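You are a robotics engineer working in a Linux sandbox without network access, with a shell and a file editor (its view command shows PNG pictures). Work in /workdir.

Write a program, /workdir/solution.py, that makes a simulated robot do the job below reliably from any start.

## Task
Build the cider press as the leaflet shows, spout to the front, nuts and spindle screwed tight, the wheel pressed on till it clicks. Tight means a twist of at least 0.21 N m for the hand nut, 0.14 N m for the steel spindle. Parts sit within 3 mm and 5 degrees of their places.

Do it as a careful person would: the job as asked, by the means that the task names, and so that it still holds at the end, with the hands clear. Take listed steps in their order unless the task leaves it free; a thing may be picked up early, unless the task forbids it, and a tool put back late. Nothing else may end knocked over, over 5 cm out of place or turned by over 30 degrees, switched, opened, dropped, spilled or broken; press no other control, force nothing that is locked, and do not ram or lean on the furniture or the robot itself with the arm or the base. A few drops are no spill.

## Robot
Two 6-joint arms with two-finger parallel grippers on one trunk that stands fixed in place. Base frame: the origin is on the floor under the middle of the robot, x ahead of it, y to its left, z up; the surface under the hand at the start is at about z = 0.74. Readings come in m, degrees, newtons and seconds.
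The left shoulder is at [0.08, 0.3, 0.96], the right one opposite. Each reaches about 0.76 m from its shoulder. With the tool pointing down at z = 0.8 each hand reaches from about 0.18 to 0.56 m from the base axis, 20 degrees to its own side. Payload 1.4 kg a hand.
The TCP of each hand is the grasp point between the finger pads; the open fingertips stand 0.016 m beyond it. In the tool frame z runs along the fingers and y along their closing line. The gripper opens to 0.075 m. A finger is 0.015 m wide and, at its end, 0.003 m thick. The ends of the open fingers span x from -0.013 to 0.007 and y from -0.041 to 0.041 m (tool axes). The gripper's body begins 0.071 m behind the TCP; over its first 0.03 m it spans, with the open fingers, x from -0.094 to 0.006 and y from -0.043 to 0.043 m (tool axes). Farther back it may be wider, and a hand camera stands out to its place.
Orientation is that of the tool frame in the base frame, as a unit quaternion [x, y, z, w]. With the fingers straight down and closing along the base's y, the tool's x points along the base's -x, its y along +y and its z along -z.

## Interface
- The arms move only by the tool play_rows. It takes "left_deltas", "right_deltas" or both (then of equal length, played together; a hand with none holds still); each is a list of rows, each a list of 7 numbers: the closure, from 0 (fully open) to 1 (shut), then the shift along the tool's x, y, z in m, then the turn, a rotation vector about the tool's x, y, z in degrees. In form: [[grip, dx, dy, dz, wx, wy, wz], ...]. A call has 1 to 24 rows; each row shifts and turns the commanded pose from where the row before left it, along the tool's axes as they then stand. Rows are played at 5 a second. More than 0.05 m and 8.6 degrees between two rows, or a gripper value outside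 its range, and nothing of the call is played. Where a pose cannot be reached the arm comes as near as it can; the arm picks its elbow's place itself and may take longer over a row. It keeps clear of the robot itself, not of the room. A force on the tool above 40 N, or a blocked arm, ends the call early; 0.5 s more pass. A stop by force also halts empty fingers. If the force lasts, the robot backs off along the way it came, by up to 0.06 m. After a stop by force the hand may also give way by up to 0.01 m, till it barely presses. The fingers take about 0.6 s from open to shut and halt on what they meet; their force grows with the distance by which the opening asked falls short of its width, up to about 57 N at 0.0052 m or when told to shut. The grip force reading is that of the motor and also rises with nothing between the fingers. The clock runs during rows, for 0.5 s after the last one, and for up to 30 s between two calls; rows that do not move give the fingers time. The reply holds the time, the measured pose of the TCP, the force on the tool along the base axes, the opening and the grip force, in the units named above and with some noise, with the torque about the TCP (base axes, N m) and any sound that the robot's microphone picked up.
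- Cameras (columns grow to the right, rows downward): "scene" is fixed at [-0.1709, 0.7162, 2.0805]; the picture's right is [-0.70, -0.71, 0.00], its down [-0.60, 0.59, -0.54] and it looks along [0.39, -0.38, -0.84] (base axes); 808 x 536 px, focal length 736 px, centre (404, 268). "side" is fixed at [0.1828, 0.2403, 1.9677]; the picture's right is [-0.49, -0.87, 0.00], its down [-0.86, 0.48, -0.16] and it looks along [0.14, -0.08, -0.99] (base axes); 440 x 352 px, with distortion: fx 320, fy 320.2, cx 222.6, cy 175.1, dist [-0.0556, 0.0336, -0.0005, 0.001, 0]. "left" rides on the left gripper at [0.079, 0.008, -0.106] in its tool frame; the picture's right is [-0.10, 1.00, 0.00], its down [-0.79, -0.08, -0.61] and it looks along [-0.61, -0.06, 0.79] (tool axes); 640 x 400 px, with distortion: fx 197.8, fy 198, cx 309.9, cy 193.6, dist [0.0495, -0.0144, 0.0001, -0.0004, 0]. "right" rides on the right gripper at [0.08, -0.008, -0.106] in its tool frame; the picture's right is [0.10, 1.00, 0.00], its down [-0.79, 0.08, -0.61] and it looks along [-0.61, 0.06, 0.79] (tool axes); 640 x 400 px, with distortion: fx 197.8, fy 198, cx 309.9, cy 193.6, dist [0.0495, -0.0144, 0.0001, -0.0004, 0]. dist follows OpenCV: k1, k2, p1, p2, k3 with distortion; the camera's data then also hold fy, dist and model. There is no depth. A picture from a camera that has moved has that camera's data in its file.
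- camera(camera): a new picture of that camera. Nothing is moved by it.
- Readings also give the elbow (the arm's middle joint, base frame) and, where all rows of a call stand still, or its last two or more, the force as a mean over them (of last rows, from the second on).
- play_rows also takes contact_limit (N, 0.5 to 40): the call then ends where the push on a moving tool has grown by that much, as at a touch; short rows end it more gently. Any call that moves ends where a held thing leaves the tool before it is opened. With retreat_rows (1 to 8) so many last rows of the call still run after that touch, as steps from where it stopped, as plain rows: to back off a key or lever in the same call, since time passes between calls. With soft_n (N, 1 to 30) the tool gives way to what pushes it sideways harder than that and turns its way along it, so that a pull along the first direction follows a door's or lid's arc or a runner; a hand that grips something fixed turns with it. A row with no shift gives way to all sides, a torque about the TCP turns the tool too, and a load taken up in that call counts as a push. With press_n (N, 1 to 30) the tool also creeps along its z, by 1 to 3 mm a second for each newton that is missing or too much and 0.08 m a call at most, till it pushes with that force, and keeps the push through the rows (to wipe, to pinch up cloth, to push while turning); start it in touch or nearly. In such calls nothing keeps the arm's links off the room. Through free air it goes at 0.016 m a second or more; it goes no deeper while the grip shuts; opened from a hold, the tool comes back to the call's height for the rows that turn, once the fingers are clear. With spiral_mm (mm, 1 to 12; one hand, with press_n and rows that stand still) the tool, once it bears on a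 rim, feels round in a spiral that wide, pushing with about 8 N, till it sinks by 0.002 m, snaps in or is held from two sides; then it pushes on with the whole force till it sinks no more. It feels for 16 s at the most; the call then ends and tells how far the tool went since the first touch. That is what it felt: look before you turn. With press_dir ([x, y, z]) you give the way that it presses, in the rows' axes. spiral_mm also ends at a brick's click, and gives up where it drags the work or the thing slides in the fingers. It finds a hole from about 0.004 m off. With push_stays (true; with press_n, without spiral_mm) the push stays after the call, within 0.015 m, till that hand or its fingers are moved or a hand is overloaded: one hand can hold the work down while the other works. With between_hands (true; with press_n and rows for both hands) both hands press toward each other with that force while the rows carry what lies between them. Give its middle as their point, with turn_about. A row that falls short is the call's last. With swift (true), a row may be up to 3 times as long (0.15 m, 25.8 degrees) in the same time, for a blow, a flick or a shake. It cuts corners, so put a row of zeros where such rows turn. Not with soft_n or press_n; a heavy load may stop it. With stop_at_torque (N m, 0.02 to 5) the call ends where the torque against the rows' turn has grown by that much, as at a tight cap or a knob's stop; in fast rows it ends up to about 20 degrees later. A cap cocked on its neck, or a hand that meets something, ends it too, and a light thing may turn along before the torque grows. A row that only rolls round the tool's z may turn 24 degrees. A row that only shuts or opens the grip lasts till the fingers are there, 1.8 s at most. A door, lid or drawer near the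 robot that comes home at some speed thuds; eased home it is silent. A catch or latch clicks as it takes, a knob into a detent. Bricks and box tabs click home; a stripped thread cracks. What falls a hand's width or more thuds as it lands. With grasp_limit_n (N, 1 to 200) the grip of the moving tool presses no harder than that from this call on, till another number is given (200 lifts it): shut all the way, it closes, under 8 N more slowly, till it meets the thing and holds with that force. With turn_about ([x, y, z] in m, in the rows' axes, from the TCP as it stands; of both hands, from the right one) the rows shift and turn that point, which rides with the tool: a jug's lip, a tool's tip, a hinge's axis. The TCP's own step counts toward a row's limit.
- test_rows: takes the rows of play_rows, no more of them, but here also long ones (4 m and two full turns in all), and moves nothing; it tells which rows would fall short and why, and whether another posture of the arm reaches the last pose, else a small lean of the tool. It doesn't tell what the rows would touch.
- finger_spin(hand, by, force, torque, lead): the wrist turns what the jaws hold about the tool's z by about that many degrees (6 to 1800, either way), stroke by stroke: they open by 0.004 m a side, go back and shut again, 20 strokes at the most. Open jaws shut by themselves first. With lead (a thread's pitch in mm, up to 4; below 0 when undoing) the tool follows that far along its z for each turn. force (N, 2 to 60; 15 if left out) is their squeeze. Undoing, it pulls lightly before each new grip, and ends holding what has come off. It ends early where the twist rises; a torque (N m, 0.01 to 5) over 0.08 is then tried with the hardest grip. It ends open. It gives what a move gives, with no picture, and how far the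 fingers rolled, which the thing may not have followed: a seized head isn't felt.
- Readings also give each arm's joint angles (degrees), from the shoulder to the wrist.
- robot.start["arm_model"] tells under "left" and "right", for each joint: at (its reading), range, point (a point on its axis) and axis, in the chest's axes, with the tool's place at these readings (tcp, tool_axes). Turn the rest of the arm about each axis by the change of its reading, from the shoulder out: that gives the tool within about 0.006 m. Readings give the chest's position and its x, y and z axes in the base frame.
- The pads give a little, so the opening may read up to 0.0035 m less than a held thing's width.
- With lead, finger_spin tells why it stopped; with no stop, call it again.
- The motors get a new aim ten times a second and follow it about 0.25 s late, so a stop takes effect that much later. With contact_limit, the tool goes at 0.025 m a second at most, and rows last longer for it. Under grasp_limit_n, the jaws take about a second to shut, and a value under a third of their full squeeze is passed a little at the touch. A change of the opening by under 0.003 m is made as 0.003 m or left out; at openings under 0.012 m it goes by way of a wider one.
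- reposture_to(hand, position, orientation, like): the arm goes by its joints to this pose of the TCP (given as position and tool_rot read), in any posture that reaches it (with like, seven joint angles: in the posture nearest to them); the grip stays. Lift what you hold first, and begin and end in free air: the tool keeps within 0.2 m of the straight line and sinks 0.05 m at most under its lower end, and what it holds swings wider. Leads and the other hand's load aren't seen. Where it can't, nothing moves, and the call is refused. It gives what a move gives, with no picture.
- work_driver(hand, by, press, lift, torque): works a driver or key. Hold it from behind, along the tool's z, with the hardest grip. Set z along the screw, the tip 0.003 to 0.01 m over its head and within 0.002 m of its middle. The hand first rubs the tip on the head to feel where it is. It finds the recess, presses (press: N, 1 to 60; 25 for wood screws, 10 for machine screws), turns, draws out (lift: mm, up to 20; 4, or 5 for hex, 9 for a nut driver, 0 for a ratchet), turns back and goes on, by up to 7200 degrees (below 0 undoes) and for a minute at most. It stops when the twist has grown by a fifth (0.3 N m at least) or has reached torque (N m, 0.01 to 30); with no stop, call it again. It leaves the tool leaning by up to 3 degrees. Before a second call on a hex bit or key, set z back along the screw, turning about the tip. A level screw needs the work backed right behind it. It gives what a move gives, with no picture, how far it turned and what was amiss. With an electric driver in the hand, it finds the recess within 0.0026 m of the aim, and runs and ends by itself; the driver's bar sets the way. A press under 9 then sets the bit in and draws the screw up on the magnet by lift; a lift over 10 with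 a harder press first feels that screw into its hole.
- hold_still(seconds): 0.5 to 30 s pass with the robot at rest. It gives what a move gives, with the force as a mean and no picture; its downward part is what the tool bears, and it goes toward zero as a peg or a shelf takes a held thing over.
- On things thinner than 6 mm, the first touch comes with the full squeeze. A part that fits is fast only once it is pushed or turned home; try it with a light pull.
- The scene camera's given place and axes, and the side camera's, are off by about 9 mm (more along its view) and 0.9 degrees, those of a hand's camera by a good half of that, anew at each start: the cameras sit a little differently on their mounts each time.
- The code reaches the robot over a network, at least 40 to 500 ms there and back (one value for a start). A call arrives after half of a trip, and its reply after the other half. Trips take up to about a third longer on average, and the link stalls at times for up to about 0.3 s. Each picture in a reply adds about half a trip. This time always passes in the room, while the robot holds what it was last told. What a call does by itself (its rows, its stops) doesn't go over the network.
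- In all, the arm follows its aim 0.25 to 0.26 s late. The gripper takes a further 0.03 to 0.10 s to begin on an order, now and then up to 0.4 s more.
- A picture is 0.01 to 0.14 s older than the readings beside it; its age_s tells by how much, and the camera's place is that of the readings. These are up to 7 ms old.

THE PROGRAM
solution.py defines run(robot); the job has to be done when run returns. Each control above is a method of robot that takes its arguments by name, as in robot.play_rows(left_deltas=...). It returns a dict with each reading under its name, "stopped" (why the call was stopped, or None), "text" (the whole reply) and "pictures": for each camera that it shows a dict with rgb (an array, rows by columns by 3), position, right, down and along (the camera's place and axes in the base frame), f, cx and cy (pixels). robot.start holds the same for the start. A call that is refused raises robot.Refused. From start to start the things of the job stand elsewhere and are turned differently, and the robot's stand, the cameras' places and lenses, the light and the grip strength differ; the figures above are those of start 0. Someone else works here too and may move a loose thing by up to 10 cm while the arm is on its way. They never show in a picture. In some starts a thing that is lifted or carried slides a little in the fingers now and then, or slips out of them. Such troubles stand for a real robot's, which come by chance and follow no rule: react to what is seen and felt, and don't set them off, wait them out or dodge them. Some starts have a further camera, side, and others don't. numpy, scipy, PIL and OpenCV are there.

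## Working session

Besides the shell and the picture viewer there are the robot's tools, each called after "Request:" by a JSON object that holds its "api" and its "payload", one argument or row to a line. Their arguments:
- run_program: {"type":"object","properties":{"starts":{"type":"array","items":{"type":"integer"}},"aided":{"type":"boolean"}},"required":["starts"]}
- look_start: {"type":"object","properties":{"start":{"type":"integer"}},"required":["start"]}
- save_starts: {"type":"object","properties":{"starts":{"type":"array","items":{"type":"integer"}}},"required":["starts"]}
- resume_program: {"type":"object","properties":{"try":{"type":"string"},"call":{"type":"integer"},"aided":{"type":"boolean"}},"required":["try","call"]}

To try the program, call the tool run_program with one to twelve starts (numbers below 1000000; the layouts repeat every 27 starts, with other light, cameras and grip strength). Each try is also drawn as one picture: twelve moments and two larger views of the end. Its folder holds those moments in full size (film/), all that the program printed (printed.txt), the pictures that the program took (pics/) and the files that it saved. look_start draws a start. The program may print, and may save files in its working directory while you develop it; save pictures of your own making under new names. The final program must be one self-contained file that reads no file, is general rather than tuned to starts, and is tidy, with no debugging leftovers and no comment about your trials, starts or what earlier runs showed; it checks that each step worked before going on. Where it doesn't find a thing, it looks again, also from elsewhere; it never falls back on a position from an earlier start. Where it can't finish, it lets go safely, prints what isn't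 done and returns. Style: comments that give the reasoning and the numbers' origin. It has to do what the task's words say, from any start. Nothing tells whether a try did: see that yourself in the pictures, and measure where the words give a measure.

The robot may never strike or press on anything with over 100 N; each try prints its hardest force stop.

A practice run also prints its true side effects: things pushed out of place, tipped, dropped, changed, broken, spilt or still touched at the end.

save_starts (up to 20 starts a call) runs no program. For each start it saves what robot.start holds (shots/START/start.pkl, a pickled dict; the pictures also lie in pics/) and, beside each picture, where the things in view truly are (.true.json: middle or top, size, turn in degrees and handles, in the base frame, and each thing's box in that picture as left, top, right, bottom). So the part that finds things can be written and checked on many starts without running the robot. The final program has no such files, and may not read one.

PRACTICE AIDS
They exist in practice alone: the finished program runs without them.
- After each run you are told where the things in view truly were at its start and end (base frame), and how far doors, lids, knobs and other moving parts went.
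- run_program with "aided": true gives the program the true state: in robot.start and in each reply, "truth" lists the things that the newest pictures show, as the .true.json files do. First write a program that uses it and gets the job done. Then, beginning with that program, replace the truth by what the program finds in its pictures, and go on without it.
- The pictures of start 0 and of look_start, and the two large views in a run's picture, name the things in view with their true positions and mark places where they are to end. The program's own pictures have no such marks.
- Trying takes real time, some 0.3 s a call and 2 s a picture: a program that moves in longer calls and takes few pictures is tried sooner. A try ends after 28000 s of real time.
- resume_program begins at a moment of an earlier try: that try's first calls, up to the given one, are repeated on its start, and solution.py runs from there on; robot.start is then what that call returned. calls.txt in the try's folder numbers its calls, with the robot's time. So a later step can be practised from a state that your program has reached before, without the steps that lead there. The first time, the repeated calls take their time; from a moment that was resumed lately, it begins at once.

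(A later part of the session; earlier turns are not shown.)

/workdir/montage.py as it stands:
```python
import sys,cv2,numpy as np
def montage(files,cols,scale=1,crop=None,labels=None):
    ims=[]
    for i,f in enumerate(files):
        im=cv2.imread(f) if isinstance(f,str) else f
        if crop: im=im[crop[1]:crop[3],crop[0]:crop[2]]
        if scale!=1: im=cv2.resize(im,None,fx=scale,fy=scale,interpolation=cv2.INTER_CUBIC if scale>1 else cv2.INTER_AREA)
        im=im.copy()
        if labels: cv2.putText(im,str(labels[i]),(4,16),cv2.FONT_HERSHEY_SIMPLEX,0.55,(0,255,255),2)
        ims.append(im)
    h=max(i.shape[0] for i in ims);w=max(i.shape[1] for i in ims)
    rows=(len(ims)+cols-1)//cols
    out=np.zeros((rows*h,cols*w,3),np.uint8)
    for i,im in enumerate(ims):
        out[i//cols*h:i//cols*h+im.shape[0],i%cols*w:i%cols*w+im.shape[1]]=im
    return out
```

View /workdir/tmp/a.png

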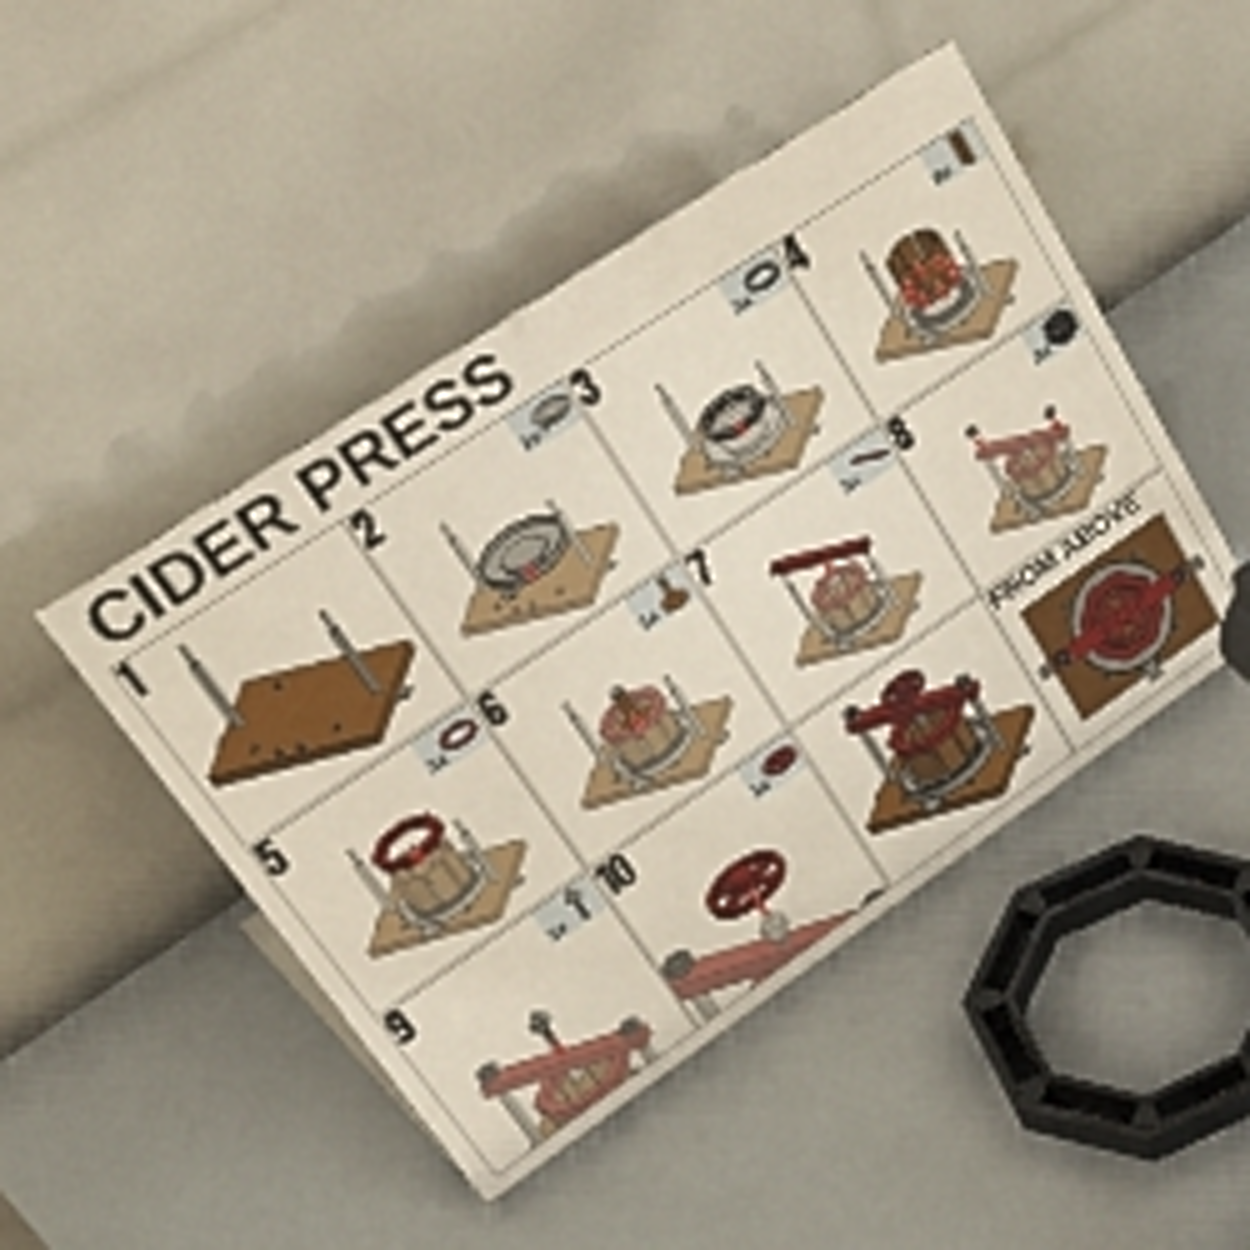

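View /workdir/tmp/b.png

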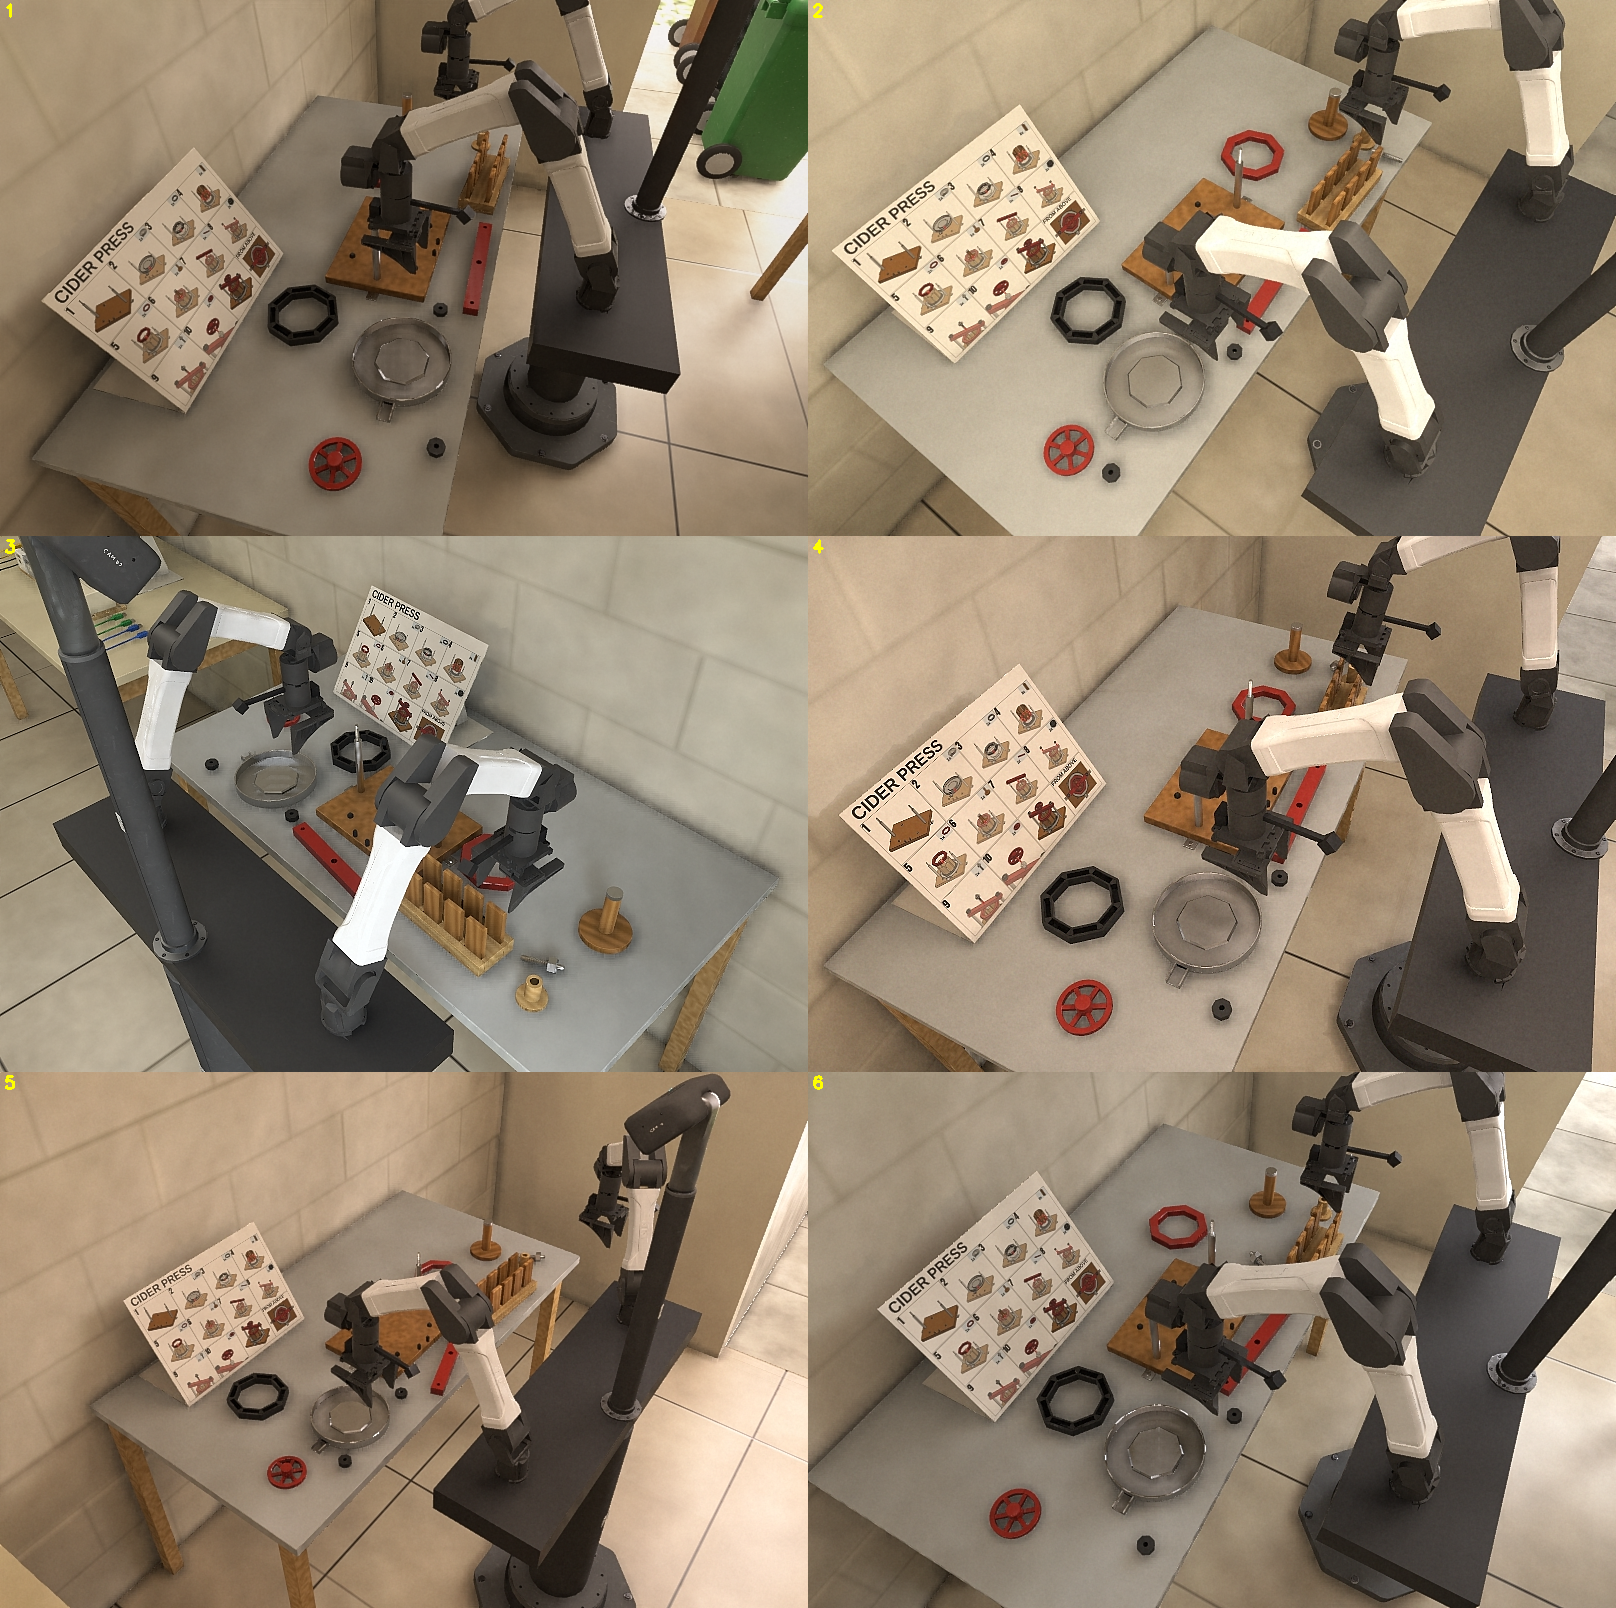

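```bash
cd /workdir; python3 -c "
import pickle,json,collections
D=collections.defaultdict(list)
for i in range(27):
    seen={}
    for c in ['scene','side','left','right']:
        t=json.load(open('shots/%d/pics/000_%s.true.json'%(i,c)))
        for k in t:
            if k not in('time_s','things'): print(k,t[k])
        for th in t['things']:
            seen[(th['name'],tuple(th.get('centre',[])))]=th
    for k,th in seen.items(): D[th['name']].append((i,th))
for n,l in D.items():
    print('==',n,set(tuple(t['size']) for i,t in l),set(tuple(t['foot_top_z']) for i,t in l), set(k for i,t in l for k in t))
    if n=='oak stave':
        for j in range(27):
            q=[t for i,t in l if i==j]
            print(j,len(q),q[0]['centre'],q[-1]['centre'],q[0]['yaw'],end=' | ')
        print()
    else:
        print(' '.join('%d:(%.3f,%.3f,%d%s)'%(i,t['centre'][0],t['centre'][1],t['yaw'],',t%d'%t['tilt'] if t['tilt'] else '') for i,t in l))
"
```

```text
== juice pan {(0.19, 0.223, 0.024)} {(0.74, 0.764)} {'foot_top_z', 'name', 'box', 'yaw', 'tilt', 'centre', 'size'}
0:(0.390,0.422,-180) 1:(0.390,0.472,-180) 2:(0.492,0.421,180) 3:(0.390,0.372,-180) 4:(0.490,0.372,-180) 5:(0.490,0.322,-180) 6:(0.490,0.422,-180) 7:(0.440,0.472,-180) 8:(0.540,0.372,-180) 9:(0.440,0.422,-180) 10:(0.536,0.317,-179) 11:(0.440,0.322,-180) 12:(0.490,0.422,-180) 13:(0.490,0.522,-180) 14:(0.540,0.372,-180) 15:(0.390,0.372,-180) 16:(0.490,0.372,-180) 17:(0.390,0.422,-180) 18:(0.490,0.472,-180) 19:(0.390,0.372,-180) 20:(0.440,0.372,-180) 21:(0.490,0.422,-180) 22:(0.490,0.422,-180) 23:(0.490,0.322,-180) 24:(0.390,0.472,-180) 25:(0.490,0.522,-180) 26:(0.390,0.422,-180)
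== slotted ring {(0.141, 0.141, 0.02)} {(0.74, 0.76)} {'foot_top_z', 'name', 'box', 'yaw', 'tilt', 'centre', 'size'}
0:(0.616,0.355,120) 1:(0.616,0.400,115) 2:(0.694,0.365,-13) 3:(0.601,0.299,-169) 4:(0.707,0.417,-95) 5:(0.718,0.387,-15) 6:(0.689,0.383,8) 7:(0.649,0.441,19) 8:(0.754,0.351,145) 9:(0.667,0.409,-42) 10:(0.741,0.289,-98) 11:(0.644,0.282,22) 12:(0.696,0.368,-92) 13:(0.703,0.633,-178) 14:(0.743,0.349,12) 15:(0.581,0.374,8) 16:(0.696,0.303,71) 17:(0.606,0.411,36) 18:(0.687,0.440,90) 19:(0.600,0.328,-156) 20:(0.634,0.387,-171) 21:(0.689,0.402,-171) 22:(0.674,0.325,89) 23:(0.690,0.269,-8) 24:(0.594,0.450,-25) 25:(0.717,0.460,156) 26:(0.608,0.471,-96)
== oak stave {(0.04, 0.01, 0.1)} {(0.748, 0.848)} {'foot_top_z', 'name', 'box', 'yaw', 'tilt', 'centre', 'size'}
0 8 [0.299, -0.105, 0.798] [0.349, -0.267, 0.798] -90.0 | 1 8 [0.301, -0.063, 0.798] [0.34, -0.227, 0.798] -94.0 | 2 8 [0.4, -0.107, 0.798] [0.444, -0.271, 0.798] -92.0 | 3 8 [0.349, -0.15, 0.798] [0.397, -0.313, 0.798] -91.0 | 4 8 [0.418, -0.197, 0.798] [0.479, -0.355, 0.798] -86.0 | 5 8 [0.409, -0.224, 0.798] [0.45, -0.388, 0.798] -93.0 | 6 8 [0.392, -0.117, 0.798] [0.444, -0.278, 0.798] -89.0 | 7 8 [0.384, -0.039, 0.798] [0.395, -0.208, 0.798] -103.0 | 8 8 [0.446, -0.195, 0.798] [0.53, -0.342, 0.798] -77.0 | 9 8 [0.425, -0.127, 0.798] [0.467, -0.291, 0.798] -93.0 | 10 8 [0.446, -0.243, 0.798] [0.503, -0.403, 0.798] -87.0 | 11 8 [0.422, -0.225, 0.798] [0.449, -0.393, 0.798] -98.0 | 12 8 [0.457, -0.107, 0.798] [0.508, -0.269, 0.798] -90.0 | 13 8 [0.401, -0.045, 0.798] [0.454, -0.207, 0.798] -89.0 | 14 8 [0.47, -0.184, 0.798] [0.52, -0.346, 0.798] -90.0 | 15 8 [0.344, -0.194, 0.798] [0.38, -0.359, 0.798] -95.0 | 16 8 [0.42, -0.184, 0.798] [0.47, -0.346, 0.798] -90.0 | 17 8 [0.311, -0.117, 0.798] [0.374, -0.274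, 0.798] -85.0 | 18 8 [0.403, -0.047, 0.798] [0.445, -0.211, 0.798] -93.0 | 19 8 [0.315, -0.193, 0.798] [0.394, -0.343, 0.798] -79.0 | 20 8 [0.38, -0.162, 0.798] [0.404, -0.33, 0.798] -99.0 | 21 8 [0.403, -0.117, 0.798] [0.469, -0.273, 0.798] -84.0 | 22 8 [0.424, -0.106, 0.798] [0.452, -0.273, 0.798] -98.0 | 23 8 [0.414, -0.223, 0.798] [0.444, -0.39, 0.798] -97.0 | 24 8 [0.291, -0.081, 0.798] [0.356, -0.237, 0.798] -85.0 | 25 8 [0.44, -0.031, 0.798] [0.47, -0.198, 0.798] -97.0 | 26 8 [0.315, -0.107, 0.798] [0.359, -0.27, 0.798] -92.0 | 
== top hoop {(0.143, 0.143, 0.018)} {(0.74, 0.757)} {'foot_top_z', 'name', 'box', 'yaw', 'tilt', 'centre', 'size'}
0:(0.537,-0.157,26) 1:(0.612,-0.133,143) 2:(0.658,-0.183,154) 3:(0.557,-0.178,38) 4:(0.622,-0.238,136) 5:(0.638,-0.290,-58) 6:(0.763,-0.158,127) 7:(0.614,-0.125,4) 8:(0.758,-0.214,2) 9:(0.746,-0.219,-94) 10:(0.706,-0.290,170) 11:(0.724,-0.255,68) 12:(0.780,-0.117,-141) 13:(0.687,-0.072,-50) 14:(0.652,-0.230,88) 15:(0.662,-0.195,47) 16:(0.693,-0.226,-69) 17:(0.587,-0.158,-3) 18:(0.695,-0.196,-141) 19:(0.704,-0.150,-100) 20:(0.600,-0.233,93) 21:(0.617,-0.152,138) 22:(0.730,-0.143,145) 23:(0.710,-0.257,-165) 24:(0.680,-0.038,17) 25:(0.684,-0.099,36) 26:(0.581,-0.175,160)
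== wooden ram {(0.098, 0.098, 0.116)} {(0.74, 0.856)} {'foot_top_z', 'name', 'box', 'yaw', 'tilt', 'centre', 'size'}
0:(0.461,-0.354,89) 1:(0.596,-0.371,-101) 2:(0.558,-0.377,-176) 3:(0.568,-0.439,-75) 4:(0.624,-0.448,-40) 5:(0.597,-0.489,62) 6:(0.597,-0.345,32) 7:(0.631,-0.278,-77) 8:(0.666,-0.463,-86) 9:(0.608,-0.394,-126) 10:(0.714,-0.463,-140) 11:(0.680,-0.446,35) 12:(0.618,-0.385,-72) 13:(0.574,-0.322,173) 14:(0.690,-0.424,-15) 15:(0.600,-0.383,-74) 16:(0.661,-0.457,-40) 17:(0.632,-0.318,-63) 18:(0.597,-0.398,-102) 19:(0.530,-0.448,161) 20:(0.584,-0.404,-171) 21:(0.637,-0.377,-80) 22:(0.735,-0.439,-57) 23:(0.653,-0.498,110) 24:(0.668,-0.332,-66) 25:(0.671,-0.286,116) 26:(0.555,-0.411,-36)
== cross beam {(0.276, 0.032, 0.022)} {(0.74, 0.762)} {'foot_top_z', 'name', 'box', 'yaw', 'tilt', 'centre', 'size'}
0:(0.311,0.080,-94) 1:(0.288,0.165,-88) 2:(0.424,0.081,-87) 3:(0.311,0.043,-96) 4:(0.433,0.040,-89) 5:(0.414,-0.016,109) 6:(0.426,0.089,-96) 7:(0.373,0.154,-81) 8:(0.440,0.031,88) 9:(0.358,0.115,-92) 10:(0.471,-0.055,78) 11:(0.377,-0.038,-107) 12:(0.412,0.086,-99) 13:(0.423,0.149,-98) 14:(0.473,0.007,71) 15:(0.335,0.023,-94) 16:(0.415,-0.004,-71) 17:(0.342,0.082,-87) 18:(0.437,0.141,-95) 19:(0.316,0.025,103) 20:(0.364,0.036,-85) 21:(0.434,0.077,-85) 22:(0.418,0.088,-84) 23:(0.393,0.003,-92) 24:(0.318,0.122,-96) 25:(0.398,0.180,-94) 26:(0.328,0.098,86)
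== hand nut {(0.032, 0.032, 0.019)} {(0.74, 0.759)} {'foot_top_z', 'name', 'box', 'yaw', 'tilt', 'centre', 'size'}
0:(0.329,0.549,-113) 0:(0.392,0.281,-89) 1:(0.289,0.611,-76) 1:(0.344,0.316,-100) 2:(0.448,0.580,-69) 2:(0.402,0.270,-82) 3:(0.310,0.505,-114) 3:(0.338,0.224,-10) 4:(0.400,0.489,-70) 4:(0.407,0.219,-91) 5:(0.411,0.420,-64) 5:(0.436,0.172,-92) 6:(0.414,0.562,-129) 6:(0.392,0.268,91) 7:(0.377,0.593,-60) 7:(0.358,0.328,-88) 8:(0.464,0.504,-99) 8:(0.463,0.208,-106) 9:(0.346,0.564,-108) 9:(0.358,0.285,-90) 10:(0.483,0.479,-115) 10:(0.465,0.132,132) 11:(0.362,0.429,-79) 11:(0.358,0.178,-105) 12:(0.469,0.577,-58) 12:(0.438,0.265,-71) 13:(0.400,0.631,-98) 13:(0.390,0.339,-91) 14:(0.472,0.511,-80) 14:(0.502,0.208,-117) 15:(0.320,0.481,-113) 15:(0.338,0.207,-106) 16:(0.409,0.478,-80) 16:(0.440,0.195,-67) 17:(0.352,0.566,-106) 17:(0.317,0.275,-92) 18:(0.444,0.589,-51) 18:(0.391,0.318,-83) 19:(0.317,0.501,-72) 19:(0.356,0.210,-114) 20:(0.461,0.534,-82) 20:(0.357,0.212,-78) 21:(0.419,0.537,-116) 21:(0.397,0.261,-66) 22:(0.397,0.521,-81) 22:(0.414,0.267,-86) 23:(0.420,0.438,-106) 23:(0.421,0.179,-82) 24:(0.412,0.628,-102) 24:(0.318,0.328,-75) 25:(0.425,0.658,-82) 25:(0.404,0.364,-89) 26:(0.380,0.572,-68) 26:(0.291,0.269,-88)
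== steel spindle {(0.026, 0.03, 0.079)} {(0.74, 0.766), (0.717, 0.775), (0.727, 0.804), (0.732, 0.77), (0.721, 0.778), (0.726, 0.776)} {'foot_top_z', 'name', 'box', 'yaw', 'tilt', 'centre', 'size'}
0:(0.298,-0.366,-77,t82) 1:(0.426,-0.430,-23,t82) 2:(0.392,-0.368,-164,t82) 3:(0.425,-0.405,112,t82) 4:(0.508,-0.485,-105,t82) 5:(0.462,-0.541,23,t82) 6:(0.521,-0.139,158,t82) 7:(0.523,-0.412,-39,t82) 8:(0.630,-0.290,-104,t82) 9:(0.435,-0.396,164,t82) 10:(0.484,-0.571,22,t82) 11:(0.311,-0.452,-68,t75) 12:(0.402,-0.355,123,t82) 13:(0.540,-0.176,-57,t82) 14:(0.416,-0.359,-51,t82) 15:(0.438,-0.104,-41,t56) 16:(0.349,-0.388,-146,t64) 17:(0.402,-0.435,-110,t82) 18:(0.482,-0.435,-49,t82) 19:(0.342,-0.512,144,t82) 20:(0.485,-0.424,100,t82) 21:(0.538,-0.476,-170,t82) 22:(0.411,-0.426,-105,t82) 23:(0.459,-0.572,148,t82) 24:(0.448,-0.093,99,t82) 25:(0.433,-0.342,75,t90) 26:(0.276,-0.369,-57,t82)
```

```bash
cd /workdir; python3 -c "
from montage import *
cv2.imwrite('tmp/a.png',montage(['shots/%d/pics/000_right.png'%i for i in (3,8,11,15,16,25)],2,1.25,labels=(3,8,11,15,16,25)))
"

```

```text
(no output)
```

View /workdir/tmp/a.png

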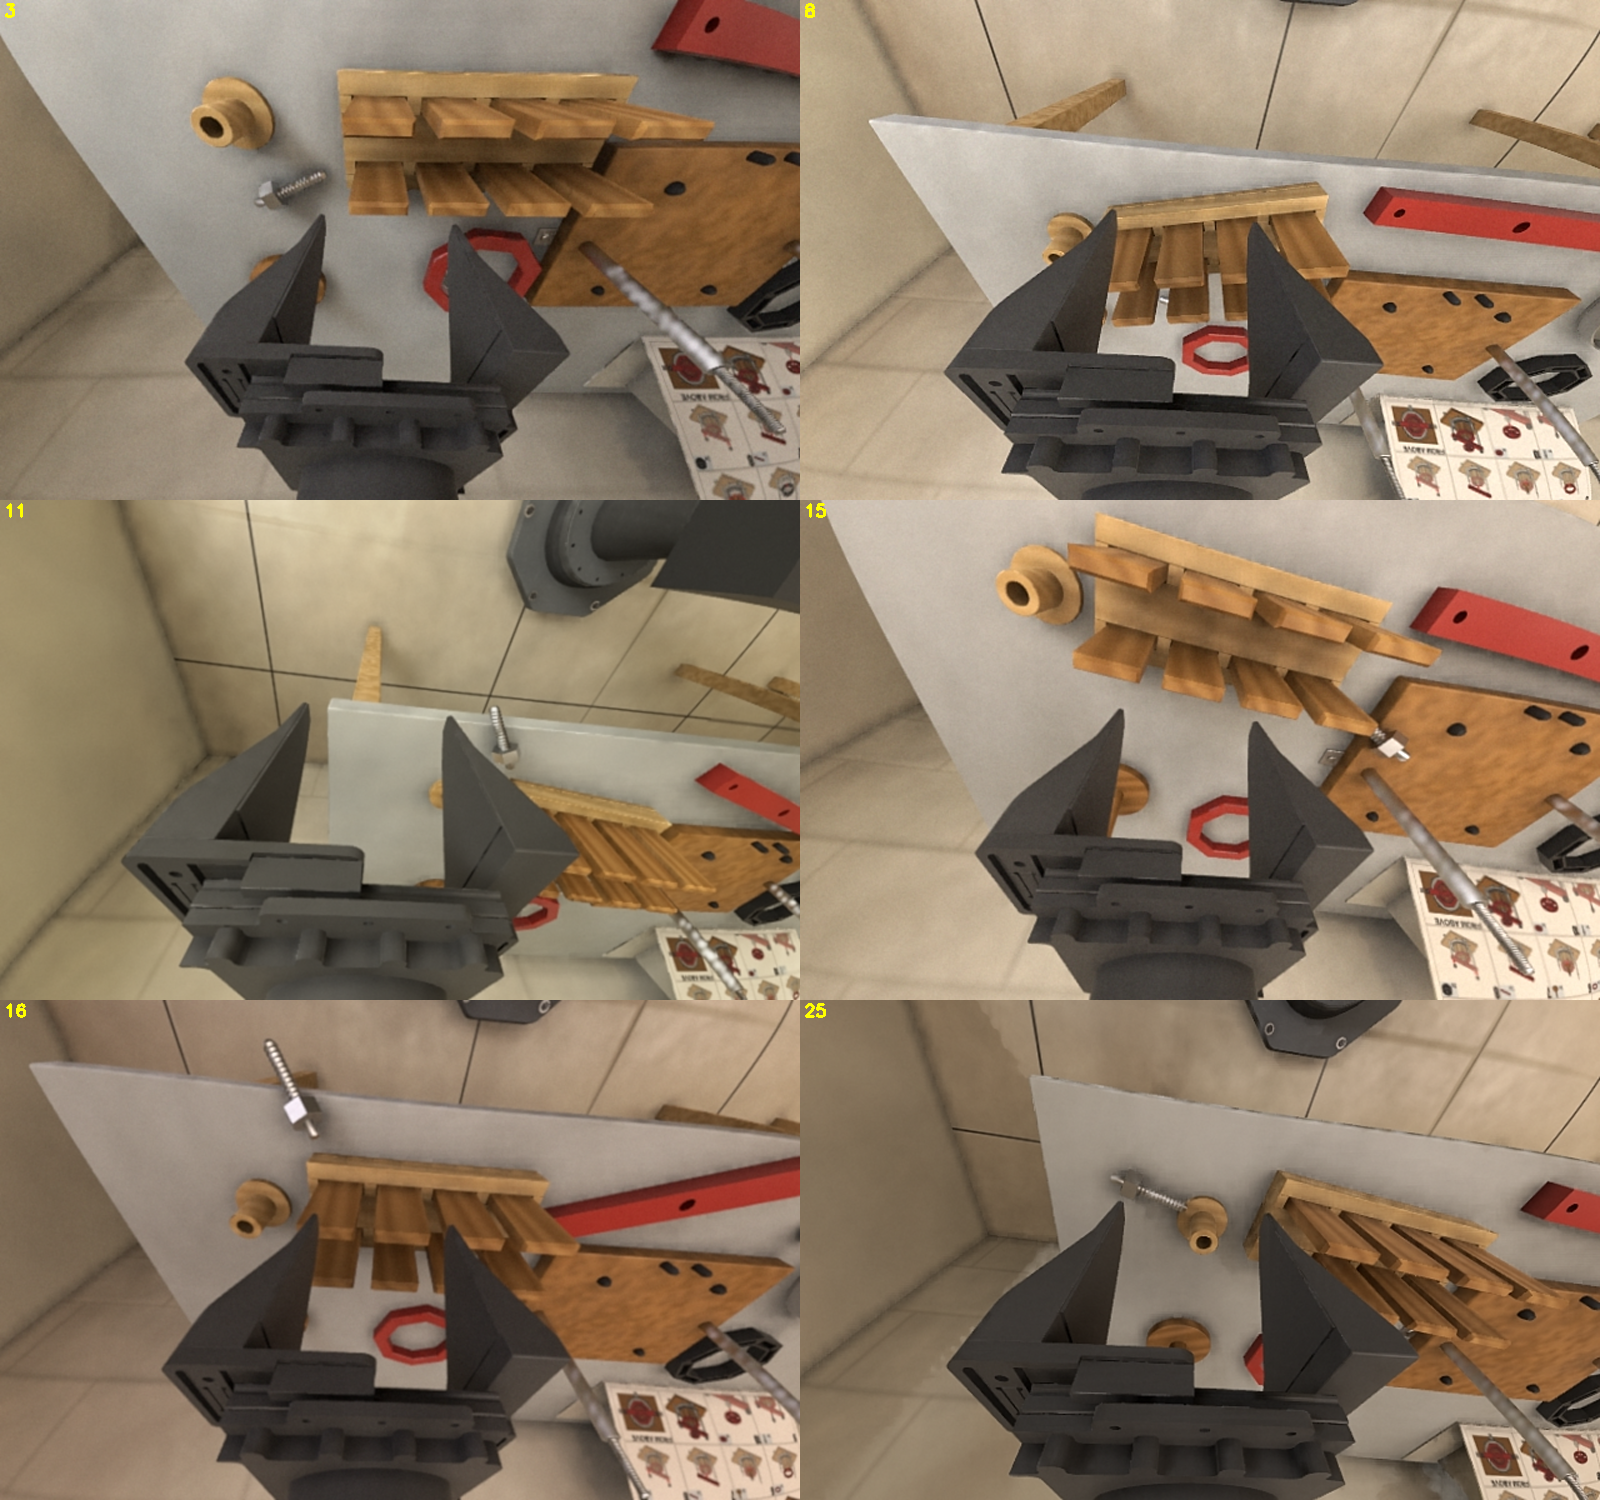

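Request:
{"api": "look_start", "payload": {
  "start": 10
}}

```text
t: 0.0
left_position: [0.3974, 0.3013, 0.8826]
left_tool_rot: [0.011, 1.0, 0.009, 0.003]
left_force: [0.7, 0.1, 0.7]
left_torque: [-0.02, 0.0, 0.0]
left_width: 0.075
left_finger_force: 0.0
left_joint angles: [0.4, 26.7, 0.0, 93.8, 59.2, 90.9, -0.8]
left_elbow: [0.198, 0.2991, 1.196]
right_position: [0.2363, -0.6042, 0.8854]
right_tool_rot: [0.007, 1.0, -0.008, 0.0]
right_force: [-0.2, 0.8, -0.4]
right_torque: [0.04, 0.0, 0.02]
right_width: 0.075
right_finger_force: 0.1
right_joint angles: [-53.9, 25.1, 0.0, 95.6, 58.6, 90.6, -53.1]
right_elbow: [0.138, -0.4071, 1.1988]
chest position: [0.0, -0.0, 0.9598]
chest axes: [[1.0, 0.0, 0.0], [0.0, 1.0, 0.0], [0.0, 0.0, 1.0]]
pictures: runs/003_start10/pics/000_scene.png, runs/003_start10/pics/000_right.png, runs/003_start10/pics/000_left.png, runs/003_start10/pics/000_side.png
```

View /workdir/runs/003_start10/pics/000_scene.png

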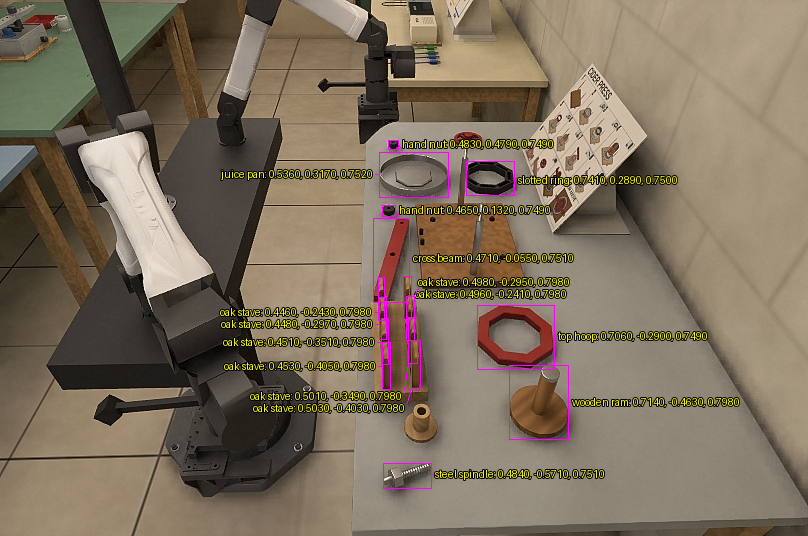

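```bash
cd /workdir; cat > /tmp/q.py <<'E'
import pickle,numpy as np
from scipy.spatial.transform import Rotation as Ro
np.set_printoptions(precision=3,suppress=True,linewidth=200)
for i in range(27):
    s=pickle.load(open('shots/%d/start.pkl'%i,'rb'))
    o=[]
    for h in('left','right'):
        R=Ro.from_quat(s[h+'_tool_rot']).as_matrix();p=np.array(s[h+'_position']);c=s['pictures'][h]
        o.append(str(R.T@(c['position']-p))+str(R.T@c['along'])+str(R.T@c['right']))
    print(i,*o,s['right_position'],s['pictures']['side']['position'],s['pictures']['side']['f'])
E
python3 /tmp/q.py
```

```text
0 [ 0.079  0.008 -0.106][-0.608 -0.06   0.792][-0.096  0.995  0.001] [ 0.08  -0.008 -0.107][-0.609  0.061  0.791][ 0.099  0.995 -0.   ] [0.3946, -0.3007, 0.8828] [0.183 0.24  1.968] 320.0
1 [ 0.079  0.008 -0.106][-0.61  -0.059  0.79 ][-0.096  0.995  0.   ] [ 0.08  -0.008 -0.107][-0.609  0.062  0.791][ 0.1    0.995 -0.001] [0.3968, -0.3004, 0.883] [0.166 0.255 2.016] 342.6
2 [ 0.079  0.008 -0.106][-0.61  -0.059  0.79 ][-0.099  0.995 -0.002] [ 0.08  -0.008 -0.107][-0.611  0.062  0.789][ 0.098  0.995 -0.002] [0.3978, -0.3059, 0.8834] [0.047 0.269 2.26 ] 440.0
3 [ 0.079  0.008 -0.106][-0.609 -0.061  0.791][-0.098  0.995  0.001] [ 0.079 -0.007 -0.107][-0.61   0.06   0.791][0.098 0.995 0.001] [0.3972, -0.3065, 0.8826] [0.346 0.167 2.04 ] 373.2
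4 [ 0.079  0.008 -0.106][-0.608 -0.059  0.791][-0.097  0.995 -0.   ] [ 0.079 -0.008 -0.108][-0.609  0.059  0.791][0.097 0.995 0.   ] [0.393, -0.3004, 0.8845] [0.569 0.29  2.005] 269.6
5 [ 0.08   0.008 -0.106][-0.608 -0.059  0.791][-0.097  0.995  0.   ] [ 0.079 -0.008 -0.107][-0.609  0.06   0.791][0.098 0.995 0.001] [0.2384, -0.6067, 0.8806] [0.241 0.306 1.973] 328.9
6 [ 0.079  0.008 -0.106][-0.608 -0.059  0.791][-0.095  0.995  0.001] [ 0.08  -0.007 -0.107][-0.608  0.059  0.791][0.098 0.995 0.001] [0.3967, -0.301, 0.8824] [0.267 0.18  1.992] 343.8
7 [ 0.079  0.007 -0.106][-0.608 -0.059  0.791][-0.097  0.995 -0.   ] [ 0.079 -0.008 -0.108][-0.609  0.058  0.791][0.096 0.995 0.001] [0.3972, -0.3023, 0.8826] [0.243 0.513 1.953] 340.1
8 [ 0.079  0.008 -0.106][-0.608 -0.06   0.791][-0.097  0.995  0.001] [ 0.079 -0.008 -0.108][-0.609  0.06   0.791][0.099 0.995 0.   ] [0.3968, -0.3001, 0.8819] [0.294 0.349 1.933] 324.6
9 [ 0.079  0.008 -0.106][-0.609 -0.062  0.791][-0.098  0.995  0.002] [ 0.08  -0.007 -0.107][-0.609  0.058  0.791][0.097 0.995 0.001] [0.3978, -0.3062, 0.8826] [0.217 0.142 2.001] 366.7
10 [ 0.08   0.008 -0.106][-0.609 -0.06   0.791][-0.097  0.995  0.001] [ 0.079 -0.008 -0.108][-0.61  0.06  0.79][ 0.096  0.995 -0.001] [0.2363, -0.6042, 0.8854] [0.25  0.198 2.026] 324.3
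11 [ 0.08   0.008 -0.106][-0.609 -0.06   0.791][-0.097  0.995  0.001] [ 0.079 -0.008 -0.108][-0.608  0.06   0.791][0.098 0.995 0.   ] [0.2396, -0.6048, 0.8772] [ 0.19  -0.129  2.006] 364.9
12 [ 0.08   0.008 -0.106][-0.609 -0.059  0.791][-0.097  0.995 -0.   ] [ 0.079 -0.007 -0.107][-0.61  0.06  0.79][0.098 0.995 0.   ] [0.3978, -0.3053, 0.8832] [0.206 0.236 1.917] 343.5
13 [ 0.079  0.008 -0.106][-0.609 -0.057  0.791][-0.096  0.995 -0.002] [ 0.079 -0.008 -0.108][-0.609  0.061  0.791][ 0.097  0.995 -0.002] [0.3978, -0.3008, 0.8833] [0.203 0.133 1.993] 367.3
14 [ 0.079  0.008 -0.106][-0.608 -0.061  0.792][-0.099  0.995  0.   ] [ 0.079 -0.008 -0.107][-0.609  0.061  0.791][ 0.099  0.995 -0.001] [0.2819, -0.5799, 0.8866] [0.24  0.206 1.992] 314.4
15 [ 0.08   0.008 -0.106][-0.608 -0.059  0.792][-0.098  0.995 -0.   ] [ 0.079 -0.007 -0.107][-0.609  0.059  0.791][0.097 0.995 0.   ] [0.3963, -0.305, 0.8826] [0.196 0.176 1.94 ] 351.2
16 [ 0.079  0.008 -0.106][-0.608 -0.061  0.792][-0.097  0.995  0.002] [ 0.08  -0.008 -0.107][-0.609  0.058  0.791][0.095 0.995 0.001] [0.3974, -0.3054, 0.8832] [0.205 0.232 1.963] 321.8
17 [ 0.08   0.008 -0.106][-0.609 -0.059  0.791][-0.097  0.995  0.   ] [ 0.078 -0.008 -0.106][-0.609  0.059  0.791][0.098 0.995 0.001] [0.3964, -0.3003, 0.8825] [0.064 0.162 1.995] 376.7
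18 [ 0.079  0.007 -0.106][-0.608 -0.057  0.792][-0.097  0.995 -0.003] [ 0.08  -0.008 -0.108][-0.608  0.061  0.791][ 0.099  0.995 -0.001] [0.3966, -0.3024, 0.8828] [0.273 0.491 1.994] 348.5
19 [ 0.079  0.008 -0.106][-0.61 -0.06  0.79][-0.097  0.995  0.001] [ 0.08  -0.008 -0.107][-0.609  0.061  0.79 ][ 0.098  0.995 -0.001] [0.3967, -0.3001, 0.8822] [0.12  0.311 1.97 ] 341.3
20 [ 0.079  0.008 -0.106][-0.609 -0.059  0.791][-0.094  0.996  0.001] [ 0.079 -0.008 -0.107][-0.609  0.06   0.791][0.099 0.995 0.001] [0.3969, -0.3049, 0.8828] [0.135 0.235 1.978] 362.0
21 [ 0.079  0.008 -0.106][-0.611 -0.06   0.789][-0.097  0.995  0.   ] [ 0.08  -0.008 -0.107][-0.611  0.058  0.789][0.095 0.996 0.   ] [0.3976, -0.305, 0.8825] [0.858 0.132 1.975] 348.6
22 [ 0.079  0.008 -0.106][-0.608 -0.06   0.792][-0.098  0.995 -0.001] [ 0.079 -0.008 -0.107][-0.608  0.061  0.792][ 0.097  0.995 -0.001] [0.3943, -0.3055, 0.8825] [0.276 0.141 2.039] 312.0
23 [ 0.079  0.008 -0.106][-0.608 -0.061  0.791][-0.098  0.995  0.001] [ 0.08  -0.008 -0.107][-0.61  0.06  0.79][0.097 0.995 0.   ] [0.2364, -0.605, 0.8767] [0.299 0.137 2.014] 354.6
24 [ 0.079  0.008 -0.106][-0.609 -0.06   0.791][-0.098  0.995 -0.   ] [ 0.08  -0.008 -0.107][-0.608  0.058  0.792][ 0.095  0.996 -0.   ] [0.3967, -0.3023, 0.8822] [0.208 0.451 1.968] 335.7
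25 [ 0.079  0.008 -0.106][-0.609 -0.059  0.791][-0.097  0.995 -0.001] [ 0.079 -0.008 -0.107][-0.608  0.059  0.791][0.097 0.995 0.   ] [0.3969, -0.3034, 0.8831] [0.297 0.425 1.997] 328.8
26 [ 0.079  0.008 -0.106][-0.609 -0.06   0.79 ][-0.098  0.995  0.   ] [ 0.08  -0.008 -0.107][-0.61   0.059  0.79 ][0.097 0.995 0.001] [0.3902, -0.3, 0.8833] [0.212 0.279 2.004] 323.2
```

```bash
cd /workdir; cat > solution.py <<'E'
import numpy as np, os, sys, time
def run(robot):
    print(os.getcwd(), sys.version, os.cpu_count(), os.path.exists('/workdir/montage.py'), [m for m in dir(robot) if not m.startswith('_')])
    print(robot.start.get('truth'))
    r=robot.hold_still(seconds=3); print(r['text']); print(r.keys())
    r=robot.play_rows(right_deltas=[[0,0,0,-0.03,0,0,0]]*4); print(r['text']); print(r.keys(), list(r['pictures']))
    for i in range(3):
        r=robot.play_rows(right_deltas=[[0,0,0,0,0,0,0]]); print(r['right_position'],r['t'])
    r=robot.camera(camera='scene'); print(r['text']); print(r.keys())
    r=robot.test_rows(right_deltas=[[0,-0.3,0,0,0,0,0]]); print(r['text']); print(r.keys())
    r=robot.reposture_to(hand='left',position=[0.3,0.45,1.0],orientation=[0,1,0,0]); print(r['text'])
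    r=robot.play_rows(left_deltas=[[0,0,0,0,0,0,0]]); print(r['text'])
E
```

```text
(no output)
```

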